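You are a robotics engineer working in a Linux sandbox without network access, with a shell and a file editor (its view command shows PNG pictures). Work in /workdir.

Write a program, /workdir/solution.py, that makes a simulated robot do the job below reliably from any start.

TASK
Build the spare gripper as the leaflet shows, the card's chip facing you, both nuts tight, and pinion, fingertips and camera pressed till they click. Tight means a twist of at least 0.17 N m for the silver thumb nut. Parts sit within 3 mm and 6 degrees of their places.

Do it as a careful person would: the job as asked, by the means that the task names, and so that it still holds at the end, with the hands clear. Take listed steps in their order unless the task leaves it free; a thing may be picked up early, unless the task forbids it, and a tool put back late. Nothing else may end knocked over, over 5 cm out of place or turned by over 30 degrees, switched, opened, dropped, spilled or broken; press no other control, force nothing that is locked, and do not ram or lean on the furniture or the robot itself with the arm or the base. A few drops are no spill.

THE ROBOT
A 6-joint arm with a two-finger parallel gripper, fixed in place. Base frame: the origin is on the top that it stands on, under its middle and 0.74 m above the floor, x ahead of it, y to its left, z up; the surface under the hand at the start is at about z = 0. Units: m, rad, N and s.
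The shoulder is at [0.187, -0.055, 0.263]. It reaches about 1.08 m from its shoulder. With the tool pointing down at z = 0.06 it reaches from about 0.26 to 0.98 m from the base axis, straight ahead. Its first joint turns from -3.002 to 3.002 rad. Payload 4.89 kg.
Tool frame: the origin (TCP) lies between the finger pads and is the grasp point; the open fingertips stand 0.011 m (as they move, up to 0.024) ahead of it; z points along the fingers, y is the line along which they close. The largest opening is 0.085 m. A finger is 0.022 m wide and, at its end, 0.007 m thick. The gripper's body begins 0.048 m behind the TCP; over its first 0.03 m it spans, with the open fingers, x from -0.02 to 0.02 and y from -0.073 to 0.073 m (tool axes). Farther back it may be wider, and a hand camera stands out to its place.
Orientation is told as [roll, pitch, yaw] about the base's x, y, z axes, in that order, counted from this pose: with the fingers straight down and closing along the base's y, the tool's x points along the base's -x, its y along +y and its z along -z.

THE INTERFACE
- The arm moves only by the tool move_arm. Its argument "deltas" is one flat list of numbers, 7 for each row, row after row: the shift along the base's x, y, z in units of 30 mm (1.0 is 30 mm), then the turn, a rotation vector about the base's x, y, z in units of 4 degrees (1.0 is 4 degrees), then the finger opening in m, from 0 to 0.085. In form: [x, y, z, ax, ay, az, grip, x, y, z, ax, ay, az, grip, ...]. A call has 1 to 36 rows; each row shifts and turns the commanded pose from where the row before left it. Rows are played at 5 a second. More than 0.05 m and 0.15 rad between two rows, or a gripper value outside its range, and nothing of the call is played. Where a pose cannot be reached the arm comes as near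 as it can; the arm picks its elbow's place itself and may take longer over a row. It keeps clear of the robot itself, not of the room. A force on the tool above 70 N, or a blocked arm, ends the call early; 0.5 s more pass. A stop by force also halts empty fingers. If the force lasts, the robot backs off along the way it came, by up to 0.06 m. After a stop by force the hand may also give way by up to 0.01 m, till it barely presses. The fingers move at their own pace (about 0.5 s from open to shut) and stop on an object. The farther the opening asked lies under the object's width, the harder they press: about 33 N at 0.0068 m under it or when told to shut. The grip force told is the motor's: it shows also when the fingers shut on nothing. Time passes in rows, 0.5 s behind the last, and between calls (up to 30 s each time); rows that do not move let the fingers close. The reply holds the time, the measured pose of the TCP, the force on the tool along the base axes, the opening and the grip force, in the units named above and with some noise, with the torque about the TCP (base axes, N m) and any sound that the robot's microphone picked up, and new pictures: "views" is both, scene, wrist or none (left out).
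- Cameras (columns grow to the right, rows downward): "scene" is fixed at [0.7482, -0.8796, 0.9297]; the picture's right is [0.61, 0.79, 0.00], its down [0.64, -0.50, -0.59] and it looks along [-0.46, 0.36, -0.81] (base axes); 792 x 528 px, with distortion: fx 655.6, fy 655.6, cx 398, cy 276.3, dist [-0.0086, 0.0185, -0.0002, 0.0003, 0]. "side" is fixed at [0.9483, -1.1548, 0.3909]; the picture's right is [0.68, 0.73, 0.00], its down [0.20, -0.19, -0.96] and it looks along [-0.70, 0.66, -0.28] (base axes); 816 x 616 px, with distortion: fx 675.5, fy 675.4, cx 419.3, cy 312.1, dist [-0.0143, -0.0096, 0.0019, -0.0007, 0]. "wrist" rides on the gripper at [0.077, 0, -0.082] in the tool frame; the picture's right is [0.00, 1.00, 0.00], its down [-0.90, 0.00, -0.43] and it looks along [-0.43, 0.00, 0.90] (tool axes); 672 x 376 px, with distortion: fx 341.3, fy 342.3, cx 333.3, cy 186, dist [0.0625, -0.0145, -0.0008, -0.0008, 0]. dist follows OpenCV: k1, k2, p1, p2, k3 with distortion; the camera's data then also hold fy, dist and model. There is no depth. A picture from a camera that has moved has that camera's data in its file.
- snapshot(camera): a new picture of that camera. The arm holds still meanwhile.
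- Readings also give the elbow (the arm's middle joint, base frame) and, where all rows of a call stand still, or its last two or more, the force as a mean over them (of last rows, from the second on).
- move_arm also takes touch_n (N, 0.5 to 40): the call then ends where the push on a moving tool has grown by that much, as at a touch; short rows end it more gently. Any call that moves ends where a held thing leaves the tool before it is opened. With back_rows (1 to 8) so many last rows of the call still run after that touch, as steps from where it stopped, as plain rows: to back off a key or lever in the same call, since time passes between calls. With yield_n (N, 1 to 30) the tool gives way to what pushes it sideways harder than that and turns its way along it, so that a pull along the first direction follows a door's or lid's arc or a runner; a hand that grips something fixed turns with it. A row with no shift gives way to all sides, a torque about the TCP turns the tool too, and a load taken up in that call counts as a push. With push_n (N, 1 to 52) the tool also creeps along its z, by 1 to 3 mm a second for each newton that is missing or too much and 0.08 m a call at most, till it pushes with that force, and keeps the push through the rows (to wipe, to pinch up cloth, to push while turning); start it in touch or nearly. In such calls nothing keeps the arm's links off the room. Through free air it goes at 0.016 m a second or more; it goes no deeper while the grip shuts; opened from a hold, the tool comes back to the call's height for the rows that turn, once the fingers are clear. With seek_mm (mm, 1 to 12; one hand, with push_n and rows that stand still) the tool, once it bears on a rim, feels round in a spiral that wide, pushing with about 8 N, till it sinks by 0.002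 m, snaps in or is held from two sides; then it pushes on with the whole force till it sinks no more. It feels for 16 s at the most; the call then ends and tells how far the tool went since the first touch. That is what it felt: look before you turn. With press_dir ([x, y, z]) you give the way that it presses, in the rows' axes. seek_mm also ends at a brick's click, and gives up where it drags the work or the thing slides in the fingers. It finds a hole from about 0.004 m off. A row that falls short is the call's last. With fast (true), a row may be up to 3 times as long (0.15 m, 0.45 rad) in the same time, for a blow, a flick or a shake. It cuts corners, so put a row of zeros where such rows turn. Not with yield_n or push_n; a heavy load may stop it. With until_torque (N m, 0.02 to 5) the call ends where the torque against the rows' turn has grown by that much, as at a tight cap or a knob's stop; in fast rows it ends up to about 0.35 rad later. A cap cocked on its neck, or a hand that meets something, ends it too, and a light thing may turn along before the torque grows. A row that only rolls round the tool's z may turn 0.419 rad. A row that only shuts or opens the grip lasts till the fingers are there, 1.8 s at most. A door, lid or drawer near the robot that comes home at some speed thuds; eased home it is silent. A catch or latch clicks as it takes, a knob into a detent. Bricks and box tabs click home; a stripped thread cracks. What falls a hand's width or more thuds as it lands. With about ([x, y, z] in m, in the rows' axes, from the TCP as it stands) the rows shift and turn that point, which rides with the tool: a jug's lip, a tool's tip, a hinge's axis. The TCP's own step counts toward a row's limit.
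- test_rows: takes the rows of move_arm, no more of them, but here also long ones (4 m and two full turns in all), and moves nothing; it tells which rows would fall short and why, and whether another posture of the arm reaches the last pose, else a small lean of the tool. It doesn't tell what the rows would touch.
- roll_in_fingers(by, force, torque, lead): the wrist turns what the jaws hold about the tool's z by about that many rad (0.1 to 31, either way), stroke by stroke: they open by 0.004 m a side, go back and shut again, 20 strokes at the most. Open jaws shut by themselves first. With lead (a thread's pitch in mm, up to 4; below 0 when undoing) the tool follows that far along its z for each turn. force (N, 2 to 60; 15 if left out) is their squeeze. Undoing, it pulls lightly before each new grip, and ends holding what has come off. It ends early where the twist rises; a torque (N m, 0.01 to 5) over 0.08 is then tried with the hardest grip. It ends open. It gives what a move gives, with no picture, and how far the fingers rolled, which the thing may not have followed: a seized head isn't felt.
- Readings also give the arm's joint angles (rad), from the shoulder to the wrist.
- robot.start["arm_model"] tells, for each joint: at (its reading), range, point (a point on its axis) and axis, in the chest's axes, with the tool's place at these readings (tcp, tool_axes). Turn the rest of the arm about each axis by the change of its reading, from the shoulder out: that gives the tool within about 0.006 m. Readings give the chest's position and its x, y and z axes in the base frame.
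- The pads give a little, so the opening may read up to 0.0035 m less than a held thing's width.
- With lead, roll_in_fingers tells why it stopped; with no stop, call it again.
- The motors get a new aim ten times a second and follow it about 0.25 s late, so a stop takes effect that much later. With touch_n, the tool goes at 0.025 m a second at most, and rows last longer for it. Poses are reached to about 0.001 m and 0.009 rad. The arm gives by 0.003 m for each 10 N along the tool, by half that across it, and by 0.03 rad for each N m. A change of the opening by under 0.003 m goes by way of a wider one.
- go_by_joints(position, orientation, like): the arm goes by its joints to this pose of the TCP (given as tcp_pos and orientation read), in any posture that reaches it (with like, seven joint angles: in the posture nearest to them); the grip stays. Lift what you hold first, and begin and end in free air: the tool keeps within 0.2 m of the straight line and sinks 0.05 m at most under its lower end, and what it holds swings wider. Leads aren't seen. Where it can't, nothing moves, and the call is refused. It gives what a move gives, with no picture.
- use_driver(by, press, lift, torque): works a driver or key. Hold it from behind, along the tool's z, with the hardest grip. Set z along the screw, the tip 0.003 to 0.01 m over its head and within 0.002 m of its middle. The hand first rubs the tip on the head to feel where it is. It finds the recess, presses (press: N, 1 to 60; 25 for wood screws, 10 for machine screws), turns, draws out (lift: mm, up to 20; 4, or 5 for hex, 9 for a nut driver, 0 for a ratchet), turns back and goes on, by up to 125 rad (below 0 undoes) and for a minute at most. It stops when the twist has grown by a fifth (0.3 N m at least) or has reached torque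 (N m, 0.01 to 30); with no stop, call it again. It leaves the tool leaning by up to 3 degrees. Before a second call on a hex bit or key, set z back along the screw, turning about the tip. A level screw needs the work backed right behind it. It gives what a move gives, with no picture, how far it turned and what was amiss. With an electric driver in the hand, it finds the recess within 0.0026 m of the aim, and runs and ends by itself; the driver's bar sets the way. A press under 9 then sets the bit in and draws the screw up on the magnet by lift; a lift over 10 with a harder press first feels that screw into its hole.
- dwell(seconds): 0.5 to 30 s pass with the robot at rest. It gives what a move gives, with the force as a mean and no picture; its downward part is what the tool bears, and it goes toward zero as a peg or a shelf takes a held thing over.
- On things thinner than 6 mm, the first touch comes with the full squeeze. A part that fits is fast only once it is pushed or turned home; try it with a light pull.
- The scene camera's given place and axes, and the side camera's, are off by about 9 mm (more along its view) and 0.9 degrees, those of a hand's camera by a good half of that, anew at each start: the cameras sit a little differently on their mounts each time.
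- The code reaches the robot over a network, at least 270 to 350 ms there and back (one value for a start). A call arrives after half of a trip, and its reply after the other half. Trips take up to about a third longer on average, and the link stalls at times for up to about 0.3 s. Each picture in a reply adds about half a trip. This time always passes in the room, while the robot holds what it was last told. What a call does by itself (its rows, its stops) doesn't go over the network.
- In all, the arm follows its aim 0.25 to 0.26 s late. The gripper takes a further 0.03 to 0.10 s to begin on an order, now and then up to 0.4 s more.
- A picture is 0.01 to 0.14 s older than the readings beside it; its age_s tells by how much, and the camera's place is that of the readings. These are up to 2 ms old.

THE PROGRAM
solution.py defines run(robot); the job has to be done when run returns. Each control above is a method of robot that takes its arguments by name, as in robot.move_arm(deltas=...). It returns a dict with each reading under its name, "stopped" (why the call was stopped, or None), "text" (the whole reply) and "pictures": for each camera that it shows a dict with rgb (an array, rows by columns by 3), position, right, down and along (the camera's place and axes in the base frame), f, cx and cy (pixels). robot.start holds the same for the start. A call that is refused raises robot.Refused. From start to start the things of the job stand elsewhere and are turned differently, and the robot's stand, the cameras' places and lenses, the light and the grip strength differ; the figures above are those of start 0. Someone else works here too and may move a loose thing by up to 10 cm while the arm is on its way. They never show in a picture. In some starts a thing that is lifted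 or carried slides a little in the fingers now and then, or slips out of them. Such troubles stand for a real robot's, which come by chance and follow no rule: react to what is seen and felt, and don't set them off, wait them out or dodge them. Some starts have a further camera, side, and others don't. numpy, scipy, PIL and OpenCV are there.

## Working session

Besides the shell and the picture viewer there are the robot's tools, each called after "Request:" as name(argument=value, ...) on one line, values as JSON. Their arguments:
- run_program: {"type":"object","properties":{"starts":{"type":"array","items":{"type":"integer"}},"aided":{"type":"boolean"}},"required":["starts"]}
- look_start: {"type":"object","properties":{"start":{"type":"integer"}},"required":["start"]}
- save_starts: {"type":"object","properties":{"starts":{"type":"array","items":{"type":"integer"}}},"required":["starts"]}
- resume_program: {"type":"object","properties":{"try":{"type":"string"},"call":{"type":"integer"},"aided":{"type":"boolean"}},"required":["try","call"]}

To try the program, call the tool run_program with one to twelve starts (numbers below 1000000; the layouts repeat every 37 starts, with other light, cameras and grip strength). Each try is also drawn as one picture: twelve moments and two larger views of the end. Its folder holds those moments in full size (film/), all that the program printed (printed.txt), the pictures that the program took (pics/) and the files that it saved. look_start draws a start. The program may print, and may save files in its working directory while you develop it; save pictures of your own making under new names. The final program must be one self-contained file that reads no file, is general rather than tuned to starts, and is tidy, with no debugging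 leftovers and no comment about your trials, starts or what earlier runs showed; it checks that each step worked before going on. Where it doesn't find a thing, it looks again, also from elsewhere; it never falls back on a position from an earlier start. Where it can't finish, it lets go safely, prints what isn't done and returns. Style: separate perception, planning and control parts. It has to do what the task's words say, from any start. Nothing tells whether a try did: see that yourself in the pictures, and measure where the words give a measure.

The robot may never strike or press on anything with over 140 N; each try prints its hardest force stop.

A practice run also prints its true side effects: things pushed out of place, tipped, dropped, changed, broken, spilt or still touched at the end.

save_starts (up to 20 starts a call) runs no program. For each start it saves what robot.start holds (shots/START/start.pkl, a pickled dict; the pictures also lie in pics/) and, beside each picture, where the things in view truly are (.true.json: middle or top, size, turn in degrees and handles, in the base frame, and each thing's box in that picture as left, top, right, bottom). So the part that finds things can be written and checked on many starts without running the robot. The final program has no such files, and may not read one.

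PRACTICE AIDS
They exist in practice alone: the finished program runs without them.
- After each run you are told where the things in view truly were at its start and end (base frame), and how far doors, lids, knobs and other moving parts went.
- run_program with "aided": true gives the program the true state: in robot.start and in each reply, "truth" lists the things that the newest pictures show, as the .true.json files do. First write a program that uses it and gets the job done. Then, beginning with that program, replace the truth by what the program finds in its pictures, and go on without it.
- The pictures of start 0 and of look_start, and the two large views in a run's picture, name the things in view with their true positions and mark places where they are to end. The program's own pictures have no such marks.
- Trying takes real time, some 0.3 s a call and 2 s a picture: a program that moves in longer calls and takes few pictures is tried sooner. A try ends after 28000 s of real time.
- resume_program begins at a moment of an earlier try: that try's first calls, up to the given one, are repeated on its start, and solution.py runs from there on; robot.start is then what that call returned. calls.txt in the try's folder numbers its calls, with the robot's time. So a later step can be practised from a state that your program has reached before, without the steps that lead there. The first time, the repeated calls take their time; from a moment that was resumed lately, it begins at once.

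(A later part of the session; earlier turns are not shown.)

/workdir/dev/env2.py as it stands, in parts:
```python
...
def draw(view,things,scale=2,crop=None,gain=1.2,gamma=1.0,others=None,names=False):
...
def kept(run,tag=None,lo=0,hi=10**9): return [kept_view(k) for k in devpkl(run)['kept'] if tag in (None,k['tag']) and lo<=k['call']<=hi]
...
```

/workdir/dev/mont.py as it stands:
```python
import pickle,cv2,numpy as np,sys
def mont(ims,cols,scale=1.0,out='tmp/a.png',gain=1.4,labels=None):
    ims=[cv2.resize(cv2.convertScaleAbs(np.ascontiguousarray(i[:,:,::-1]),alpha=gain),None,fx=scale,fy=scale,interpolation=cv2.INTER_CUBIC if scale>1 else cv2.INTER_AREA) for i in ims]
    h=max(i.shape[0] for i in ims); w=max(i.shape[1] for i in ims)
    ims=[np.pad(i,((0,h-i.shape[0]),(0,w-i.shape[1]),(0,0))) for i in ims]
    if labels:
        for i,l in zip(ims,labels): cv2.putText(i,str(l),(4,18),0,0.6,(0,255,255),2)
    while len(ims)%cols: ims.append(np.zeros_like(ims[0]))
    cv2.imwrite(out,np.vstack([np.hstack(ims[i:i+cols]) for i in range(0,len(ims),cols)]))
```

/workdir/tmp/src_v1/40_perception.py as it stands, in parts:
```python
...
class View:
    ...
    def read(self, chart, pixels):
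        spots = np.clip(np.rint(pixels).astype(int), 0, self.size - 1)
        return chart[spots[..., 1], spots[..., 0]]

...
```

```bash
cd /workdir && cat src/50_planning.py src/60_arm.py src/70_job.py
```

```text
# ======================================================================================
# Planning: the leaflet's steps, the grips, and poses that keep hand and arm clear
# ======================================================================================

@dataclass
class Step:
    name: str
    kind: Kind
    onto: str  # the step whose part carries this one
    place: tuple  # x, y, z (mm) and yaw (degrees) in that part's frame
    depth: float  # how far (mm) the part goes down its pin or into its socket
    fixing: str = "sits"

    def goal(self, carrier):
        return carrier.frame @ upright(*np.array(self.place[:3]) * MM, self.place[3] * DEG)


STEPS = [
    Step("motor", MOTOR, "housing", (0, 0, 34, 0), 10),
    Step("pinion", PINION, "housing", (0, 0, 63.5, 0), 7.5, "clicks"),
    Step("left spacer", SPACER, "housing", (0, -30, 62, 0), 31),
    Step("right spacer", SPACER, "housing", (0, 30, 62, 0), 31),
    Step("back roller", ROLLER, "housing", (-32, -35, 62, 0), 10),
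    Step("front roller", ROLLER, "housing", (32, 35, 62, 0), 10),
    Step("left end stop", STOP, "housing", (0, -87, 62, 0), 10),
    Step("right end stop", STOP, "housing", (0, 87, 62, 0), 10),
    Step("front rack", RACK, "housing", (5.5, -9.9, 62, 90), 12),
    Step("back rack", RACK, "housing", (-5.5, 9.9, 62, -90), 12),
    Step("cover", COVER, "housing", (0, 0, 74, 90), 19),
    Step("left nut", NUT, "housing", (0, -30, 82, 0), 11, "screws"),
    Step("right nut", NUT, "housing", (0, 30, 82, 0), 11, "screws"),
    Step("bracket", BRACKET, "housing", (56.2, 0, 34, 90), 18),
    Step("card", CARD, "housing", (-54, 0, 34, 90), 15),
    Step("left finger", FINGER, "front rack", (-51.9, 5.5, 15, 0), 16),
    Step("right finger", FINGER, "back rack", (-51.9, 5.5, 15, 0), 16),
    Step("left fingertip", TIP, "left finger", (6.95, 0, 60, 0), 13, "clicks"),
    Step("right fingertip", TIP, "right finger", (6.95, 0, 60, 0), 13, "clicks"),
    Step("camera", CAMERA, "bracket", (0, 0, 64, 0), 9, "clicks"),
]


@dataclass(eq=False)
class Grip:
    width: float
    tool: np.ndarray  # in the part's frame


def grips(width, reach, x=0.0, y=0.0, yaws=(0,), leans=(0,)):
    """Grips from above, closing along the part's y turned by yaw, with the fingertips down to the height reach."""
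    found = []
    for yaw, lean in itertools.product(yaws, leans):
        tool = tool_pose((0, 0, 0), yaw * DEG, lean * DEG)
        touch, corner = apply(tool, [(-np.sign(lean) * side * MM, 0, fingertip_lead(width * MM)) for side in (4, 11)])
        found.append(Grip(width * MM, shifted(tool, (x * MM - touch[0], y * MM - touch[1], reach * MM - corner[2]))))
    return found


LEANS = (0, -10, -19, 10, 19)
GRIPS = {
    MOTOR: grips(25, 13, leans=LEANS),
    PINION: grips(23.5, 1.5, leans=LEANS),
    SPACER: grips(14, 4.5, leans=LEANS),
    ROLLER: grips(16, 1.5, leans=LEANS),
    STOP: grips(14, 5, leans=LEANS),
    RACK: grips(35, 5.5, x=-60, yaws=(0, 180)) + grips(12, 16.5, x=-56.9, y=5.5, yaws=(90, -90)),
    COVER: grips(56, 1.5, leans=LEANS),
    NUT: grips(24, 11.5),
    BRACKET: grips(8, 65, leans=LEANS),
    CARD: grips(2, 33, yaws=(0, 180), leans=LEANS),
    FINGER: grips(20, 38, x=3, yaws=(0, 180), leans=LEANS) + grips(8, 61, x=6.95, yaws=(90, -90)),
    TIP: grips(16, 6, yaws=(90,), leans=LEANS) + grips(22, 6),
    CAMERA: grips(24, 10, leans=LEANS),
}
RELEASE_GAP = 2.5 * MM


class ArmModel:
    """The arm's joints, from the model that the robot gives."""

    def __init__(self, start):
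        model = start["arm_model"]
        real = [i for i, axis in enumerate(model["axis"]) if any(axis)]
        self.real = real
        self.rest = np.array(model["at"])[real]
        self.limits = np.array(model["range"])[real] + (0.06, -0.06)
        self.limits[2, 0] += 0.15  # the elbow stays bent
        self.points = np.array(model["point"])[real] + start["chest position"]
        self.axes = unit(np.array(model["axis"])[real])
        self.tool = pose(np.add(model["tcp"], start["chest position"]))
        self.tool[:3, :3] = Rotation.from_matrix(np.array(model["tool_axes"]).T).as_matrix()

    def joints_at(self, angles):
        """Points on the joints' axes, those axes, and the tool's pose."""
        moved, points, axes = np.eye(4), [], []
        for point, axis, change in zip(self.points, self.axes, angles - self.rest):
            points.append(apply(moved, point))
            axes.append(moved[:3, :3] @ axis)
            moved = moved @ pose(point, axis * change) @ pose(-point)
        return np.array(points), np.array(axes), moved @ self.tool

    def solve(self, tool):
        """The joint angles for a tool pose, in the posture of the start. None if it is out of reach."""
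        bearings = [np.arctan2(*(frame[:2, 3] - self.points[0, :2])[::-1]) for frame in (self.tool, tool)]
        angles = self.rest.copy()
        angles[0] += wrap(bearings[1] - bearings[0])
        angles[-1] += wrap(bearings[1] - bearings[0] - yaw_of(tool) + yaw_of(self.tool))
        for _ in range(30):
            points, axes, reached = self.joints_at(angles)
            error = np.r_[tool[:3, 3] - reached[:3, 3], turn_between(reached, tool)]
            if norm(error) < 1e-4:
                angles[-1] = wrap(angles[-1])
                inside = (angles > self.limits[:, 0]) & (angles < self.limits[:, 1])
                return angles if inside.all() else None
            step = np.linalg.lstsq(np.c_[np.cross(axes, reached[:3, 3] - points), axes].T, error, rcond=None)[0]
            angles += step / max(1.0, abs(step).max() / 0.4)
        return None

    def room(self, angles, things):
        """The gap between the things and the arm's links from the elbow to the flange."""
        joints = self.joints_at(angles)[0][2:]
        spine = np.vstack([np.linspace(start - 0.02 * unit(end - start), end, 20)
                           for start, end in zip(joints, joints[1:])])
        return min([thing.distance(spine).min() - 0.045 for thing in things], default=1.0)


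def hand_at(tool, opening):
    return [Thing(jaws_at(round(opening / MM)), tool), Thing(PALM, tool)]


def room_between(movers, things, enough=0.02):
    """The smallest gap between two groups of things, as far as it is under what is enough."""
    least = enough
    for pair in itertools.product(movers, things):
        for one, other in (pair, pair[::-1]):
            shape = other.kind.shape
            points = apply(inverse(other.frame) @ one.frame, one.kind.shape.surface_points)
            near = ((points > shape.low - least) & (points < shape.high + least)).all(1)
            if near.any():
                least = min(least, float(shape.distance(points[near]).min()))
    return least


def symmetries(kind):
    return [upright(0, 0, 0, yaw) for yaw in np.arange(0, 2 * np.pi - 0.01, kind.period or 15 * DEG)]


@dataclass
class Stance:
    """The hand at a part, before it closes or after it has opened."""
    part: Thing
    grip: Grip
    opening: float
    merit: float

    @property
    def tool(self):
        return self.part.frame @ self.grip.tool


def stances(model, part, grip, gaps, things, wanted_room):
    """The ways to put the hand round a part with this grip, the roomiest first."""
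    found = []
    for turn in symmetries(part.kind):
        turned = Thing(part.kind, part.frame @ turn)
        tool = turned.frame @ grip.tool
        angles = model.solve(tool)
        if angles is None or model.solve(raised(tool, 0.12)) is None or model.room(angles, things) < 5 * MM:
            continue
        for gap in gaps:
            opening = grip.width + 2 * gap
            room = min(room_between(hand_at(raised(tool, lift), opening), things, wanted_room) for lift in (0, 0.04))
            if room > 0.3 * MM:
                merit = min(room, gap + 2 * MM) / wanted_room - 0.02 * abs(angles[-1]) ** 2 - 2 * tilt_of(tool)
                found.append(Stance(turned, grip, opening, merit))
    return sorted(found, key=lambda stance: -stance.merit)


def transfers(model, parts, goal, things):
    """Pairs of stances that take one of the parts to the goal, the best first."""
    pairs = []
    for grip in sorted(GRIPS[goal.kind], key=lambda grip: tilt_of(grip.tool)):
        if pairs and tilt_of(grip.tool) > tilt_of(pairs[0][1].tool) + 0.05:
            break
        puts = stances(model, goal, grip, [RELEASE_GAP], [thing for thing in things if thing not in parts], 4 * MM)
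        for part in parts if puts else ():
            others = [thing for thing in things if thing is not part]
            picks = stances(model, part, grip, [6 * MM, 3.5 * MM], others, 8 * MM)
            pairs += [(part, pick, puts[0]) for pick in picks]
    return sorted(pairs, key=lambda pair: -pair[1].merit - pair[2].merit)


def viewpoint(mount, target, distance, yaw, pitch):
    """The tool pose at which the wrist camera looks at a point from this far."""
    tool = tool_pose((0, 0, 0), yaw, pitch)
    return shifted(tool, target - apply(tool @ mount, (0, 0, distance)))


def course(start, end, spin, longest=0.04, softly=True):
    """The poses of a straight move that turns by spin about the vertical, with short steps at its ends."""
    rest = turn_between(start, upright(0, 0, 0, -spin) @ end)
    length = max(norm(end[:3, 3] - start[:3, 3]), 0.3 * (abs(spin) + norm(rest)), 1e-6)
    poses, done = [], 0.0
    while done < length:
        done += min(longest, 0.35 * done + 1.5 * MM, 0.5 * (length - done) + (0.4 if softly else 4) * MM)
        share = min(1.0, done / length)
        frame = upright(0, 0, 0, share * spin) @ pose(turn=share * rest) @ start
        frame[:3, 3] = start[:3, 3] + share * (end[:3, 3] - start[:3, 3])
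        poses.append(frame)
    return poses


# ======================================================================================
# Control: the arm
# ======================================================================================

GIVE = np.array([0.15, 0.15, 0.3]) * MM  # how far each newton bends the downward tool aside


class Arm:
    """Moves the arm by rows, and keeps track of the pose that those rows have commanded."""

    def __init__(self, robot):
        self.robot = robot
        self.reply = robot.start
        self.model = ArmModel(robot.start)
        self.aim = self.tool
        self.doubt = 1.0
        self.grip = min(0.085, self.opening)
        self.sounds = []

    @property
    def tool(self):
        turn = Rotation.from_euler("xyz", self.reply["orientation"]).as_rotvec()
        return pose(self.reply["tcp_pos"], turn) @ FINGERS_DOWN

    @property
    def opening(self):
        return self.reply["opening"]

    @property
    def force(self):
        return np.array(self.reply.get("mean force", self.reply["force"]))

    def _note(self, reply):
        self.reply = reply
        self.sounds += [line[6:].strip() for line in reply["text"].splitlines() if line.startswith("heard:")]
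        trace_reply(reply)  # DEV

    def _rows(self, poses):
        return [[*(end[:3, 3] - start[:3, 3]) / 0.03, *turn_between(start, end) / (4 * DEG), self.grip]
                for start, end in zip([self.aim] + poses, poses)]

    def _track(self):
        """Brings the aim toward what the readings tell of it; they lie about half a millimetre apart."""
        load = self.force if norm(self.force) > 2.5 else np.zeros(3)
        error = self.tool[:3, 3] - GIVE * load - self.aim[:3, 3]
        gain = 1.0 if norm(error) > 3 * MM else self.doubt / (self.doubt + 1)
        self.doubt = min(1.0, self.doubt * (1 - gain) + 0.15) if gain < 1 else 1.0
        self.aim = shifted(self.aim, gain * error)
        if norm(turn_between(self.aim, self.tool)) > 0.015:
            self.aim[:3, :3] = self.tool[:3, :3]

    def play(self, poses, still=0, picture=False, **options):
        """Runs through the poses, then stands for some rows. True if nothing stopped the arm."""
        poses = list(poses)
        poses += [poses[-1] if poses else self.aim] * still
        while poses:
            batch, poses = poses[:36], poses[36:]
            if picture and not poses:
                options["views"] = "wrist"
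            deltas = [float(number) for row in self._rows(batch) for number in row]
            self._note(self.robot.move_arm(deltas=deltas, **options))
            self.aim = batch[-1]
            if self.reply["stopped"] or "push_n" in options:
                self.doubt = 1e3
                break
        self._track()
        return not self.reply["stopped"]

    def spin_to(self, target):
        """The turn about the vertical that takes the hand to the target within the wrist's range."""
        direct = wrap(yaw_of(target) - yaw_of(self.aim))
        angles = self.model.solve(target) if norm(turn_between(self.aim, target)) + norm(
            target[:2, 3] - self.aim[:2, 3]) > 0.05 else None
        if angles is None:
            return direct
        change = angles - np.array(self.reply["joint angles"])[self.model.real]
        return direct + 2 * np.pi * round((change[0] - change[-1] - direct) / (2 * np.pi))

    def can_reach(self, *targets):
        """Asks the robot whether it could go through these poses."""
        spin, start = self.spin_to(targets[0]), self.aim
        turns = [upright(0, 0, 0, share * spin) @ start for share in (0.25, 0.5, 0.75)]
        for share, frame in zip((0.25, 0.5, 0.75), turns):
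            frame[:3, 3] = start[:3, 3] + share * (targets[0][:3, 3] - start[:3, 3])
        deltas = [float(number) for row in self._rows(turns + list(targets)) for number in row]
        return "fall short" not in self.robot.test_rows(deltas=deltas)["text"]

    def move(self, target, **options):
        longest = 5 * MM if "touch_n" in options else 0.04
        return self.play(course(self.aim, target, self.spin_to(target), longest), **options)

    def travel(self, target, height, **options):
        """Up to a height, across, and down to the target."""
        height = max(height, target[2, 3])
        up = raised(self.aim, max(0.0, height - self.aim[2, 3]))
        over = raised(target, height - target[2, 3])
        poses = course(self.aim, up, 0, softly=False) + course(up, over, self.spin_to(target))
        if height - target[2, 3] > MM:
            poses += course(over, target, 0)
        return self.play(poses, **options)

    def settle(self, target, point=(0, 0, 0), within=0.35 * MM, tries=4):
        """Small moves till a point that rides with the tool is where the target would have it, sideways."""
        for _ in range(tries):
            error = apply(target, point) - apply(self.tool, point)
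            if norm(error[:2]) < within and abs(error[2]) < 0.7 * MM:
                break
            self.play([shifted(self.aim, 0.75 * error)])

    def set_grip(self, opening, **options):
        self.grip = float(np.clip(opening, 0.0, 0.085))
        self.play([], still=3, **options)

    def push(self, force, rows=5, **options):
        """Pushes along the fingers. Returns how far the tool went."""
        before = self.tool[2, 3]
        self.play([], still=rows, push_n=force, press_dir=[0.0, 0.0, -1.0], **options)
        return before - self.tool[2, 3]

    def ease(self):
        """Takes the load off the tool without moving what it holds."""
        self.play([], still=3)
        for _ in range(4):
            if norm(self.force) < 1.8:
                break
            self.play([shifted(self.aim, 0.9 * GIVE * self.force)], still=3)

    def twist(self, angle, **options):
        self._note(self.robot.roll_in_fingers(by=angle, **options))
        self.grip = min(0.085, self.opening)
        self.doubt = 1e3
        self._track()

    def picture(self):
        """The wrist camera's picture of this moment."""
        pictures = self.reply.get("pictures") or {}
        if "wrist" not in pictures:
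            self.play([], still=1, picture=True)
        return self.reply["pictures"]["wrist"]


# ======================================================================================
# Control: the job
# ======================================================================================

class Trouble(Exception):
    """A step can't be finished."""


LOOSE = {COVER: 1, HOLDER: 1, FINGER: 2, MOTOR: 1, PINION: 1, SPACER: 2, STOP: 2, CAMERA: 1, TIP: 2, RACK: 2,
         NUT: 2, ROLLER: 2}
LEAN = 25.5 * DEG  # with the tool leaning so, the wrist camera looks straight down
CAMERA_PLAY = (0.006,) * 3 + (0.01,) * 3


class Builder:
    def __init__(self, robot):
        self.arm = Arm(robot)
        self.scene = View(robot.start["pictures"]["scene"])
        self.mount = inverse(self.arm.tool) @ View(robot.start["pictures"]["wrist"]).told
        self.correction = np.eye(4)
        self.mounted = {}
        self.loose = []
        self.scenery = []

    @property
    def things(self):
        return list(self.mounted.values()) + self.loose + self.scenery

    @property
    def ceiling(self):
        """The height above which nothing stands on the bench, the leaflet aside."""
        return max(apply(thing.frame, thing.kind.shape.corners)[:, 2].max()
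                   for thing in list(self.mounted.values()) + self.loose)

    def look(self):
        picture = self.arm.picture()
        return View(picture, hand_at(self.arm.tool, self.arm.opening)[:1], self.correction)

    def look_at(self, target, distance, choices, height):
        """A view of a point, with the first of these yaws and leans that the arm can take. None if there is none."""
        for yaw, lean in choices:
            tool = viewpoint(self.mount, np.array(target), distance, yaw, lean)
            if self.arm.model.solve(tool) is not None and self.arm.can_reach(tool):
                self.arm.travel(tool, height, still=1, picture=True)
                return self.look()
        return None

    def look_down_on(self, x, y, distance=0.34, height=0.24):
        choices = [(yaw * DEG, lean) for lean in (LEAN, LEAN / 2, 0) for yaw in (0, -180, -90)]
        return self.look_at((x, y, 0), distance, choices, height)

    # ---- finding the work

    def find_housing(self):
        """Finds the housing and, from views all round it, how the wrist camera really sits."""
        self.arm.grip = 0.085
        middle = self.scene.points_at(self.scene.centre, 0.0)[0]
        for shift in ((0, 0), (0, 0.25), (0, -0.25), (0.2, 0), (-0.15, 0)):
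            view = self.look_down_on(*middle[:2] + shift, distance=0.46, height=0.34)
            found = detect(HOUSING, 1, [view], [], least=0.3) if view else []
            if found:
                break
        else:
            raise Trouble("the housing is not to be seen")
        views = [view]
        housing = fit(found[0], views, camera_freedom=CAMERA_PLAY, reaches=(6, 4, 3, 2))
        for yaw in (0, -60, -120, -180, -240):
            view = self.look_at(apply(housing.frame, (0, 0, 0.055)), 0.215, [(yaw * DEG, 0)], 0.0)
            if view:
                view.camera = view.told @ inverse(views[0].told) @ views[0].camera
                views.append(view)
                housing = fit(housing, views, camera_freedom=CAMERA_PLAY, reaches=(25, 6, 3, 2))
        either = [fit(Thing(HOUSING, housing.frame @ upright(0, 0, 0, yaw)), views, reaches=(2,)) for yaw in (0, np.pi)]
        housing = max(either, key=lambda thing: support(thing, views))
        housing = fit(housing, views, camera_freedom=CAMERA_PLAY, reaches=(3, 2, 1.5, 1.5))
        trace("housing", housing.frame[:3, 3] / MM, yaw_of(housing.frame) / MM, [support(housing, [v]) for v in views])  # DEV
        for view in views: keep("housing", view, [housing])  # DEV
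        if support(housing, views) < 0.5:
            raise Trouble("the views of the housing don't agree")
        self.correction = inverse(views[0].told) @ views[0].camera
        self.mounted["housing"] = housing

    def survey(self):
        """Finds the leaflet and the loose parts."""
        housing = self.mounted["housing"]
        x, y = housing.frame[:2, 3]
        views = [self.look_down_on(x - 0.17, y - 0.03, distance=0.5, height=0.34)]
        for ahead, aside in ((-0.08, -0.28), (0.13, -0.33), (0.13, -0.11), (0.13, 0.11), (0.13, 0.33), (-0.04, 0.2)):
            views.append(self.look_down_on(x + ahead, y + aside))
        views = [view for view in views if view]
        leaflet = find_leaflet(views, housing)
        self.scenery = [leaflet] if leaflet else []
        for kind, count in LOOSE.items():
            self.loose += detect(kind, count, views, self.things)
            if kind is HOLDER and self.loose[-1].kind is HOLDER:
                self.loose += detect_in_holder(self.loose[-1], views, self.things)
        trace("survey", [(t.kind.name[:4], round(support(t, views, self.things) or 0, 2)) for t in self.loose + self.scenery])  # DEV
        for view in views: keep("survey", view, self.things)  # DEV

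    # ---- one step

    def carrying_height(self, hang):
        return self.ceiling + hang + 0.025

    def fetch(self, step):
        """Picks up a part for the step. Returns it as it lies in the tool's frame, and the stance to put it with."""
        arm = self.arm
        goal = Thing(step.kind, step.goal(self.mounted[step.onto]))
        parts = [thing for thing in self.loose if thing.kind is step.kind]
        for part, pick, put in transfers(arm.model, parts, goal, self.things):
            height = self.carrying_height(0.025)
            above = raised(pick.tool, max(0.05, height - pick.tool[2, 3]))
            if arm.can_reach(above, pick.tool):
                break
        else:
            raise Trouble("no grip")
        trace(step.name, "pick yaw", yaw_of(pick.tool) / DEG, "merit", pick.merit, "put yaw", yaw_of(put.tool) / DEG, put.merit)  # DEV
        arm.grip = pick.opening
        arm.travel(above, height, still=1, picture=True)
        view = self.look()
        others = [thing for thing in self.things if thing is not part]
        seen = fit(pick.part, [view], others)
        trace("  seen", (seen.middle - part.middle) / MM, support(seen, [view], others))  # DEV
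        keep("seen", view, [seen])  # DEV
        trace("  others", [(t.kind.name[:4], round(m, 2)) for t in others for m in [support(fit(t, [view], others, reaches=(3, 2)), [view], others)] if m is not None and m < 0.5])  # DEV
        if (support(seen, [view], others) or 0) < 0.4 or norm(seen.middle - part.middle) > 4 * MM:  # DEV
            view = self.look_down_on(*part.middle[:2])  # DEV
            found = detect(step.kind, 1, [view], others) if view else []  # DEV
            trace("  MOVED", [(t.middle - part.middle) / MM for t in found])  # DEV
            keep("moved", view, found, others)  # DEV
            self.loose.remove(part); self.loose += found  # DEV
            return self.fetch(step)  # DEV
        tool = seen.frame @ pick.grip.tool
        arm.move(raised(tool, seen.kind.shape.high[2] - pick.grip.tool[2, 3] + 0.028), touch_n=8)
        arm.move(tool, touch_n=6)
        arm.settle(tool, within=0.7 * MM)
        view = self.look()
        near = fit(seen, [view], others)
        trace("  near", (near.middle - seen.middle) / MM, support(near, [view], others), "tool", (arm.tool - tool)[:3, 3] / MM)  # DEV
        keep("near", view, [near])  # DEV
        arm.set_grip(0.0)
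        held = gripped(Thing(seen.kind, inverse(arm.tool) @ seen.frame), pick.grip)
        trace("  closed", arm.opening / MM, arm.force)  # DEV
        self.loose.remove(part)
        return held, put

    def check_hold(self, held, view):
        placed = Thing(held.kind, self.arm.tool @ held.frame)
        pivot = self.arm.tool @ pose((0, 0, 0.018))
        seen = fit(placed, [view], freedom=(3 * MM, 0.3 * MM, 3 * MM, 0.003, 0.05, 0.005), pivot=pivot)
        change = inverse(pivot) @ seen.frame @ inverse(placed.frame) @ pivot
        trace("  hold", change[:3, 3] / MM, Rotation.from_matrix(change[:3, :3]).as_rotvec() / MM, support(placed, [view]), support(seen, [view]), self.arm.opening / MM)  # DEV
        keep("hold", view, [placed])  # DEV
        return Thing(held.kind, inverse(self.arm.tool) @ seen.frame)

    def put(self, step, held, stance):
        arm = self.arm
        hang = apply(held.frame, held.kind.shape.corners)[:, 2].max()
        height = self.carrying_height(hang)
        arm.move(raised(arm.aim, height - arm.aim[2, 3]), still=1, picture=True)  # DEV
        self.check_hold(held, self.look())  # DEV
        if arm.reply["stopped"] or arm.opening < stance.grip.width - 3 * MM: raise Trouble("dropped in lift")  # DEV
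        goal = stance.part.frame
        arm.travel(raised(stance.tool, height - stance.tool[2, 3]), height, still=1, picture=True)
        self.check_hold(held, self.look())
        if arm.reply["stopped"] or arm.opening < stance.grip.width - 3 * MM: raise Trouble("dropped in travel")  # DEV
        seat = stance.tool.copy()
        seat[:3, 3] += goal[:3, 3] - (seat @ held.frame)[:3, 3]
        foot = held.frame[:3, 3]
        mouth = raised(seat, step.depth * MM)
        arm.move(raised(mouth, 2.5 * MM), touch_n=5)
        arm.settle(raised(mouth, 2.5 * MM), foot)

        def gap():
            return apply(arm.tool, foot) - goal[:3, 3]

        trace("  lined up", gap() / MM)  # DEV
        self.check_hold(held, self.look())  # DEV
        arm.sounds.clear()
        arm.play([raised(arm.aim, -drop) for drop in np.arange(2, step.depth + 5, 2) * MM], touch_n=4)
        trace("  touch", gap() / MM, arm.force, arm.sounds)  # DEV
        arm.push(8)
        trace("  push", gap() / MM, arm.force, arm.sounds)  # DEV
        if step.fixing == "screws":
            arm.ease()
            for _ in range(4):
                arm.twist(25, force=15, torque=0.25, lead=1.0)
                trace("  twist", gap() / MM, arm.force, arm.sounds, arm.reply["stopped"])  # DEV
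                if arm.reply["stopped"]: break
        elif gap()[2] > 1.5 * MM:
            arm.push(10, seek_mm=3)
            trace("  seek", gap() / MM, arm.force, arm.sounds, arm.reply["stopped"])  # DEV
        arm.ease()
        trace("  eased", gap() / MM, arm.force)  # DEV
        arm.set_grip(stance.opening)
        arm.move(raised(arm.aim, 0.06), still=1, picture=True)
        view = self.look()
        seen = fit(stance.part, [view], self.things, freedom=(MM, MM, MM, 0.01, 0.01, 0.03))
        trace("  placed", (seen.frame - goal)[:3, 3] / MM, turn_between(goal, seen.frame) / MM, support(seen, [view], self.things), arm.sounds)  # DEV
        keep("placed", view, [seen], self.things)  # DEV
        self.mounted[step.name] = seen if step.kind in (RACK, FINGER, BRACKET) else stance.part

    def build(self):
        if not self.mounted:  # DEV
            self.find_housing()
            self.survey()
        for step in STEPS:
            if step.name in self.mounted: continue  # DEV
            checkpoint(self, step.name)  # DEV
            try:  # DEV
                self.put(step, *self.fetch(step))
            except Trouble as trouble:  # DEV
                trace("TROUBLE", step.name, trouble, self.arm.tool[:3, 3]); print(step.name, trouble)  # DEV
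                self.arm.play([], still=3, views="both")  # DEV
                self.arm.move(raised(self.arm.aim, 0.05))  # DEV
                self.mounted[step.name] = Thing(step.kind, step.goal(self.mounted[step.onto]))  # DEV


def gripped(part, grip):
    """Where a part lies in the tool's frame once the pads have centred it and turned it flat between them."""
    frame = inverse(grip.tool)
    centre = grip.tool[:3, 3]
    frame[[0, 2], 3] += apply(part.frame, centre)[[0, 2]]
    return Thing(part.kind, frame)


def run(robot):
    builder = Builder(robot)
    try:
        builder.build()
    except Trouble as trouble:
        print("Not done:", trouble)
```

```bash
cd /workdir && cat dev/devtail.py dev/env2.py dev/build.py dev/steps.py dev/mock0.py; ls runs
```

```text
# ---- development harness
import pickle as _pickle, time as _time, base64 as _b64, traceback as _tb
_KEPT=[]; _LINES=[]; _CALLS=[0]; _T0=_time.time(); _SHOW=[]
KINDS={k.name:k for k in (HOUSING,HOLDER,MOTOR,PINION,SPACER,ROLLER,STOP,RACK,COVER,NUT,BRACKET,CARD,FINGER,TIP,CAMERA,LEAFLET)}
def _fmt(x):
    if isinstance(x,(float,np.floating)): return f"{x:.2f}"
    if isinstance(x,(list,tuple,np.ndarray)): return "["+" ".join(_fmt(v) if not isinstance(v,(float,np.floating)) or abs(v)<1 else f"{v:.1f}" for v in x)+"]"
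    return str(x)
def trace(*a): _LINES.append(f"{_CALLS[0]:4d} "+" ".join(_fmt(x) for x in a))
_PLAIN=('time','tcp_pos','orientation','force','moment','opening','finger_force','joint angles','elbow','chest position','chest axes','mean force','joints allow','stopped in row','hardest press','stops so far')
_REPLIES=[]
def trace_reply(r):
    _REPLIES.append((_CALLS[0],{k:v for k,v in r.items() if k not in('pictures',)}))
    ex=[l[:230] for l in r['text'].split('\n') if not l.startswith(_PLAIN) or (l.startswith('stopped in row') and 'as much as was asked' not in l)]
    if ex: trace("     >",*ex)
def _pack(t): return (t.kind.name,t.frame,getattr(t.kind,'opening',None))
def keep(tag,view,things,others=()):
    _KEPT.append(dict(tag=tag,call=getattr(view,'call',_CALLS[0]),picture=view.picture,camera=view.camera,rider=getattr(view,'hand',None),things=[_pack(t) for t in things],others=[_pack(t) for t in others]))
_view_init=View.__init__
def _init(self,picture,riders=(),*a,**k):
    _view_init(self,picture,riders,*a,**k); self.call=_CALLS[0]
    self.picture=dict(picture,rgb=cv2.imencode('.png',picture['rgb'])[1].tobytes())
    self.hand=(riders[0].frame,_REPLIES[-1][1]['opening']) if len(riders) else None
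View.__init__=_init
_STATES={}
def _state(v):
    if isinstance(v,Thing): return ('thing',v.kind.name,v.frame.tolist())
    if isinstance(v,np.ndarray): return ('array',v.tolist())
    if isinstance(v,dict): return ('dict',{k:_state(x) for k,x in v.items()})
    if isinstance(v,list): return ('list',[_state(x) for x in v])
    return ('plain',v)
def _unstate(s):
    if s[0]=='thing': return Thing(KINDS[s[1]],np.array(s[2]))
    if s[0]=='array': return np.array(s[1])
    if s[0]=='dict': return {k:_unstate(x) for k,x in s[1].items()}
    if s[0]=='list': return [_unstate(x) for x in s[1]]
    return s[1]
def checkpoint(b,name):
    _STATES[name]=dict(call=_CALLS[0],builder={k:_state(v) for k,v in vars(b).items() if k not in('arm','scene')},arm={k:_state(getattr(b.arm,k)) for k in('aim','doubt','grip')},start=_START[0])
class _Counting:
    def __init__(s,robot): s._r=robot; s.start=robot.start; s.Refused=robot.Refused
    def __getattr__(s,n):
        f=getattr(s._r,n)
        def g(**k):
            _CALLS[0]+=1; return f(**k)
        return g
_START=[None]; _run=run; _RESUME=None; _EXPERIMENT=None
def run(robot):
    robot=_Counting(robot)
    try:
        if _RESUME:
            _CALLS[0]=_RESUME['call']; _START[0]=_RESUME['start']
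            init=Builder.__init__
            def resumed(b,robot):
                robot.start=dict(robot.start,**_RESUME['start']); b.arm=Arm(robot)
                for k,v in _RESUME['builder'].items(): setattr(b,k,_unstate(v))
                for k,v in _RESUME['arm'].items(): setattr(b.arm,k,_unstate(v))
            Builder.__init__=resumed
        else: _START[0]={k:robot.start[k] for k in('arm_model','chest position')}
        if _EXPERIMENT: _EXPERIMENT(Builder(robot))
        else: _run(robot)
    except Exception:
        trace(_tb.format_exc()); print(_tb.format_exc()[-600:])
    finally:
        trace('real time',_time.time()-_T0,'cpu',_time.process_time(),'rss',__import__('resource').getrusage(0).ru_maxrss//1024)
        open('trace.txt','w').write("\n".join(_LINES)+"\n")
        _pickle.dump(dict(kept=_KEPT,states=_STATES,replies=_REPLIES),open('dev.pkl','wb'))
import sys,pickle,json,glob,time; sys.path.insert(0,'/workdir/dev')
for f in sorted(glob.glob('/workdir/src/*.py')): exec(compile(open(f).read(),f,'exec'))
from mont import mont
np.set_printoptions(precision=1,suppress=True,linewidth=170)
def tool_of(read):
    T=np.eye(4); T[:3,:3]=Rotation.from_euler('xyz',read['orientation']).as_matrix()@FINGERS_DOWN[:3,:3]; T[:3,3]=read['tcp_pos']; return T
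def load(path):
    out=[]
    for d in pickle.load(open(path,'rb')):
        r=d['read']; v=View(d['pictures']['wrist'],[Thing(jaws_at(round(r['opening']*1000)),tool_of(r))]); v.tag=d['tag']; out.append(v)
    return out
def draw(view,things,scale=2,crop=None,gain=1.2,gamma=1.0,others=None,names=False):
    im=(255*(np.clip(view.image,0,255)/255.)**gamma).astype(np.uint8)
    im=cv2.resize(cv2.convertScaleAbs(im,alpha=gain),None,fx=scale,fy=scale,interpolation=cv2.INTER_CUBIC)
    al=[np.zeros((0,2))]
    for t in things:
        _,uv,n=visible_edges(view,t,things if others is None else others); al.append(uv)
        for p in uv: cv2.circle(im,tuple(((p+0.5)*scale*4-2).astype(int)),3,(255,0,255),-1,cv2.LINE_AA,2)
        if names and len(uv): cv2.putText(im,t.kind.name[:6],tuple((uv.max(0)*scale).astype(int)),0,0.5,(255,255,0),1)
    if crop:
        al=np.vstack(al)
        if len(al)==0: return im[:10,:10]
        lo=np.maximum((al.min(0)-crop)*scale,0).astype(int); hi=((al.max(0)+crop)*scale).astype(int); im=im[lo[1]:hi[1],lo[0]:hi[0]]
    return im
NAMES={'gear motor':MOTOR,'teal cover plate':COVER,'blue spacer':SPACER,'steel roller':ROLLER,'red end stop':STOP,'toothed rack':RACK,'orange finger':FINGER,'green circuit card':CARD,'camera bracket':BRACKET,'brass pinion':PINION,'rubber fingertip':TIP}
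def truth(s):
    return [Thing(NAMES[t['name']],upright(*t['centre'][:2],t['foot_top_z'][0],t['yaw']*DEG)) for t in json.load(open(f'/workdir/shots/{s}/pics/000_scene.true.json'))['things']]
KINDS={k.name:k for k in (HOUSING,HOLDER,MOTOR,PINION,SPACER,ROLLER,STOP,RACK,COVER,NUT,BRACKET,CARD,FINGER,TIP,CAMERA,LEAFLET)}
def unstate(s):
    if s[0]=='thing': return Thing(KINDS[s[1]],np.array(s[2]))
    if s[0]=='array': return np.array(s[1])
    if s[0]=='dict': return {k:unstate(x) for k,x in s[1].items()}
    if s[0]=='list': return [unstate(x) for x in s[1]]
    return s[1]
def devpkl(run): return pickle.load(open(f'/workdir/runs/{run}/dev.pkl','rb'))
def kept_view(k):
    p=dict(k['picture'],rgb=cv2.imdecode(np.frombuffer(k['picture']['rgb'],np.uint8),1))
    r=[Thing(jaws_at(round(k['rider'][1]*1000)),k['rider'][0])] if k['rider'] else []
    v=View(p,r); v.camera=k['camera']; v.tag=k['tag']; v.call=k['call']
    v.things=[Thing(KINDS[t[0]],t[1]) for t in k['things']]; v.others=[Thing(KINDS[t[0]],t[1]) for t in k['others']]
    return v
def kept(run,tag=None,lo=0,hi=10**9): return [kept_view(k) for k in devpkl(run)['kept'] if tag in (None,k['tag']) and lo<=k['call']<=hi]
def state(run,name):
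    s=devpkl(run)['states'][name]; return {k:unstate(v) for k,v in s['builder'].items()},ArmModel(s['start'])
"""build.py final | dev [run_dir step_name] [-x experiment.py]"""
import sys,glob,pickle,re
a=sys.argv[1:]
src=''.join(open(f).read() for f in sorted(glob.glob('/workdir/src/*.py')))
if a[0]=='final':
    src=''.join(l for l in src.splitlines(True) if not l.rstrip().endswith('# DEV'))
else:
    src+=open('/workdir/dev/devtail.py').read()
    if '-x' in a:
        i=a.index('-x'); src+=open(a[i+1]).read()+'\n_EXPERIMENT=experiment\n'; a=a[:i]
    if len(a)>1:
        st=pickle.load(open(a[1]+'/dev.pkl','rb'))['states'][a[2]]; src+=f'\n_RESUME={st!r}\n'; print('resume at call',st['call'])
compile(src,'solution.py','exec'); open('/workdir/solution.py','w').write(src)
import sys,re
for run in sys.argv[1:]:
    print('==',run); row=''
    for l in open(f'/workdir/runs/{run}/trace.txt'):
        m=re.match(r'\s*\d+ (\S.*) pick yaw (\S+) .*put yaw (\S+)',l)
        if m: print(row) if row else 0; row=f"{m[1][:14]:14s} {float(m[3]):4.0f}"
        m=re.match(r'\s*\d+\s+(touch|push|seek|twist) \[(\S+) (\S+) (\S+)\] \[.*?\] \[(.*?)\]',l)
        if m and (m[1]!='twist' or 'rose' in l): row+=f" {m[1][0]}{float(m[4]):.1f}"+('*' if 'snap' in m[5] else '')
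        m=re.match(r'\s*\d+\s+placed (\[.*?\]) (\[.*?\]) (\S+) (.*)',l)
        if m: row+=f" {m[1]} {m[3]} {m[4] if m[4]!='[]' else ''}"
    print(row)
"""Kinematic smoke test of solution.py: no pictures but the start's."""
import sys,pickle,json,os,numpy as np
os.chdir('/workdir/tmp'); ns={}; exec(open('/workdir/solution.py').read(),ns); R=ns['Rotation']
class Robot:
    class Refused(Exception): pass
    def __init__(s,n):
        s.start=pickle.load(open(f'/workdir/shots/{n}/start.pkl','rb')); s.start['truth']=json.load(open(f'/workdir/shots/{n}/pics/000_scene.true.json'))['things']; s.r=dict(s.start)
    def move_arm(s,deltas,**k):
        r=dict(s.r); p=np.array(r['tcp_pos']); q=R.from_euler('xyz',r['orientation'])
        for row in np.reshape(deltas,(-1,7)): p=p+row[:3]*.03; q=R.from_rotvec(np.radians(row[3:6]*4))*q
        r.update(tcp_pos=list(p),orientation=list(q.as_euler('xyz')),opening=row[6] or 0.024,stopped=None,text='time: 1\nstopped in row 1: x\nheard: snap'); s.r=r; return r
    def test_rows(s,deltas): return {'text':'every row is in reach'}
ns['run'](Robot(int(sys.argv[1]))); os.system("grep -v heard trace.txt | tail -8 | cut -c1-150")
003_start4
004_start0
005_start0
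006_start0
007_start0
008_start0
009_start1
009_start12
009_start13
009_start2
009_start3
009_start4
009_start5
009_start8
010_start1
011_start1
012_start1
013_start0
014_start0
015_start1
015_start10
015_start2
015_start4
015_start5
015_start6
015_start8
015_start9
017_start1
017_start11
017_start14
017_start17
017_start20
017_start23
017_start26
017_start6
```

View /workdir/start0/pics/000_scene.png

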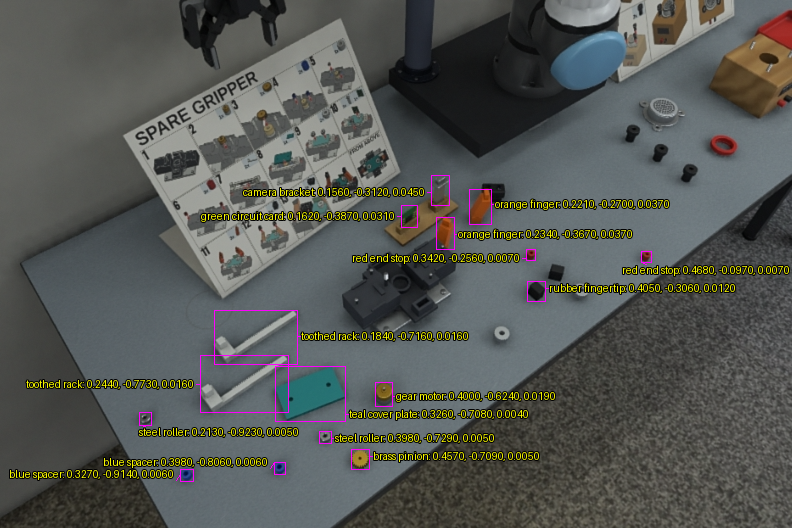

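```bash
cd /workdir && ls runs/015_start6 runs/015_start6/film | head -40; ls tmp | head -100; cat tmp/g3.py
```

```text
runs/015_start6:
calls.txt
dev.pkl
film
film.png
pics
printed.txt
solution.py
trace.txt

runs/015_start6/film:
00_0s.png
01_44s.png
02_91s.png
03_169s.png
04_247s.png
05_353s.png
06_543s.png
07_752s.png
08_1023s.png
09_1253s.png
10_1469s.png
11_1680s.png
a.png
a.py
b.png
c.png
c1.py
c2.py
cal.py
cal9.pkl
col.py
d1.py
d2.py
d3.py
dev.pkl
g0.png
g1.png
g1.py
g2.png
g2.py
g3.png
g3.py
g4.py
g5.py
h.py
h2.py
he0.npy
he1.npy
house.pkl
leaf.py
m.py
p.py
p1.py
p2.py
r1.py
src_v1
stats.py
t.py
trace.txt
v1.py
v2.py
exec(open('dev/env2.py').read())
b,model=state('013_start0','right spacer')
mounted=b['mounted']; loose=b['loose']
for step in STEPS[3:]:
    t0=time.time()
    things=list(mounted.values())+loose+b['scenery']
    goal=Thing(step.kind,step.goal(mounted[step.onto]))
    parts=[t for t in loose if t.kind is step.kind]
    tr=transfers(model,parts,goal,things)
    if tr:
        part,pick,put=tr[0]; print(step.name,len(tr),round(yaw_of(pick.tool)/DEG),round(tilt_of(pick.tool)/DEG),round(pick.merit,2),round(yaw_of(put.tool)/DEG),round(put.merit,2),round(time.time()-t0,1))
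    else: print(step.name,'NONE'); part=parts[0]
    loose.remove(part); mounted[step.name]=goal
```

```bash
cd /workdir && export OMP_NUM_THREADS=1 OPENBLAS_NUM_THREADS=1 && cat > tmp/a.py <<'E'
exec(open('dev/env2.py').read())
vs=kept('015_start6')
print([(v.tag,v.call) for v in vs][-14:])
ims=[draw(v,[],1) for v in vs[-7:-1]]
im=np.vstack([np.hstack(ims[i:i+2]) for i in (0,2,4)])
cv2.imwrite('tmp/a.png',im[...,::-1])
E
timeout 200 python3 tmp/a.py; python3 dev/steps.py 015_start6; grep -n "" runs/015_start6/trace.txt | sed -n 1,40p | cut -c1-220
```

```text
[('hold', 414), ('placed', 422), ('seen', 424), ('near', 428), ('hold', 430), ('hold', 431), ('hold', 434), ('placed', 441), ('seen', 443), ('near', 450), ('hold', 452), ('hold', 453), ('hold', 459), ('placed', 468)]
== 015_start6
motor           -75 t-0.1 p-0.2 [0.13 -0.48 -0.54] 0.62 
pinion          -75 t0.2* p0.1* [0.84 0.09 -0.02] 0.58 [snap]
left spacer     -75 t-0.3 p-0.3 [0.36 1.0 -0.13] 0.81 
right spacer    -75 t0.1 p0.1 [0.21 -0.33 0.37] 0.83 
back roller     -45 t-0.2 p-0.2 [-0.18 0.09 -0.09] 0.80 
front roller    -45 t0.0 p0.0 [0.36 0.75 0.32] 0.81 
left end stop   -75 t-0.8 p-1.4 [0.80 -0.19 -0.59] 0.93 
right end stop  -75 t9.8 p0.1 [0.21 0.41 0.16] 0.93 
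front rack      180 t13.1 p10.1 s2.9 [0.60 -1.8 1.2] 0.90 
back rack        -0 t3.5 p0.2 [-0.46 -0.30 0.74] 0.85 
cover           -90 t9.2 p-0.1 [0.75 -0.34 -0.04] 0.94 
left nut        -75 t6.1 p6.1 t0.1 [-0.59 0.78 1.8] 0.73 
right nut       -75 t6.1 p6.1 t-0.1 [-0.55 0.96 1.8] 0.78 
bracket         -90 t0.1 p0.1 [0.12 0.07 0.06] 0.81 
card            -90 t19.4 p10.9 s4.3 [0.21 -0.04 0.03] 0.62 
left finger     -90 t13.5 p12.8 s-1.6 [-0.13 -0.53 0.40] 0.76 
right finger    180 t-1.0 p-1.1 [0.89 -0.05 -0.70] 0.88 
left fingertip    0 t9.7 p-1.9* [-0.08 -1.6 -2.8] 0.87 [snap]
right fingerti  -91 t-0.7* p-0.9* [-0.63 -1.8 -1.5] 0.88 [snap]
camera          -90 t1.0 p-0.3* [0.30 -0.57 -1.7] 0.77 [snap]
1:  12 housing [270.4 -490.3 0.00] -3.38 [0.79 0.79 0.74 0.79 0.77 0.78]
2:  29 survey [[cove 0.86] [hold 0.66] [card 0.41] [brac 0.85] [fing 0.72] [fing 0.70] [moto 0.68] [pini 0.79] [spac 0.91] [spac 0.90] [end  0.96] [end  0.83] [came 0.66] [fing 0.78] [fing 0.73] [rack 0.71] [rack 0.70] [
3:  30 motor pick yaw -75.04 merit 1.00 put yaw -75.19 1.00
4:  31   seen [-0.14 0.05 -0.00] 0.71
5:  31   others []
6:  34   near [0.10 0.18 -0.00] 0.79 tool [0.43 0.72 0.60]
7:  35   closed 24.80 [0.24 0.12 0.70]
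8:  36   hold [0.07 0.65 0.15] [4.0 8.3 -0.07] 0.63 0.83 24.80
9:  37   hold [-0.22 0.52 0.31] [1.6 2.1 -0.09] 0.69 0.78 24.30
10:  40   lined up [-0.24 -0.12 12.2]
11:  41   hold [-0.14 0.74 0.29] [0.81 0.27 -0.12] 0.55 0.72 24.30
12:  42   touch [-0.04 -0.52 -0.10] [-0.70 0.70 -0.40] []
13:  43   push [0.02 -0.53 -0.20] [-0.58 1.6 6.1] []
14:  46   eased [-0.14 -0.52 -0.10] [0.07 0.18 0.22]
15:  48   placed [0.13 -0.48 -0.54] [-8.3 2.2 0.09] 0.62 []
16:  49 pinion pick yaw -75.03 merit 1.00 put yaw -75.19 0.95
17:  50   seen [0.71 0.69 -0.00] 0.71
18:  50   others []
19:  54   near [0.12 0.45 -0.00] 0.53 tool [0.56 -0.08 0.32]
20:  55   closed 23.70 [-0.20 -0.05 0.32]
21:  56   hold [-0.08 0.58 0.53] [0.26 -7.4 0.03] 0.42 0.53 23.70
22:  57   hold [-0.64 0.71 0.33] [-0.01 113.7 -0.00] 0.37 0.51 23.70
23:  62   lined up [-0.55 -0.01 9.7]
24:  63   hold [0.26 0.47 -0.25] [0.19 -3.6 0.03] 0.42 0.47 23.70
25:  64      > heard: snap
26:  64   touch [-1.2 0.49 0.20] [-0.20 0.00 0.40] [snap]
27:  65   push [-1.1 0.38 0.10] [-0.17 2.5 7.4] [snap]
28:  68   eased [-1.2 0.39 0.20] [0.53 0.56 0.23]
29:  70   placed [0.84 0.09 -0.02] [-1.5 0.06 -0.01] 0.58 [snap]
30:  71 left spacer pick yaw -75.02 merit 1.00 put yaw -75.19 0.33
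31:  72   seen [0.60 0.30 0.00] 0.96
32:  72   others []
33:  77   near [0.09 0.28 0.00] 0.83 tool [0.48 0.08 -0.49]
34:  78   closed 13.70 [0.02 0.24 0.00]
35:  79   hold [-1.2 0.45 1.3] [-0.32 52.8 0.01] 0.71 0.81 13.70
36:  80   hold [-1.6 0.69 1.4] [-0.25 51.9 -0.01] 0.62 0.80 13.70
37:  83   lined up [-0.19 0.25 33.0]
38:  84   hold [-1.5 0.88 1.5] [0.03 47.9 -0.02] 0.62 0.83 13.70
39:  85   touch [0.06 0.54 -0.30] [-1.6 -1.0 1.9] []
40:  86   push [-0.24 0.64 -0.30] [-0.04 0.52 7.6] []
```

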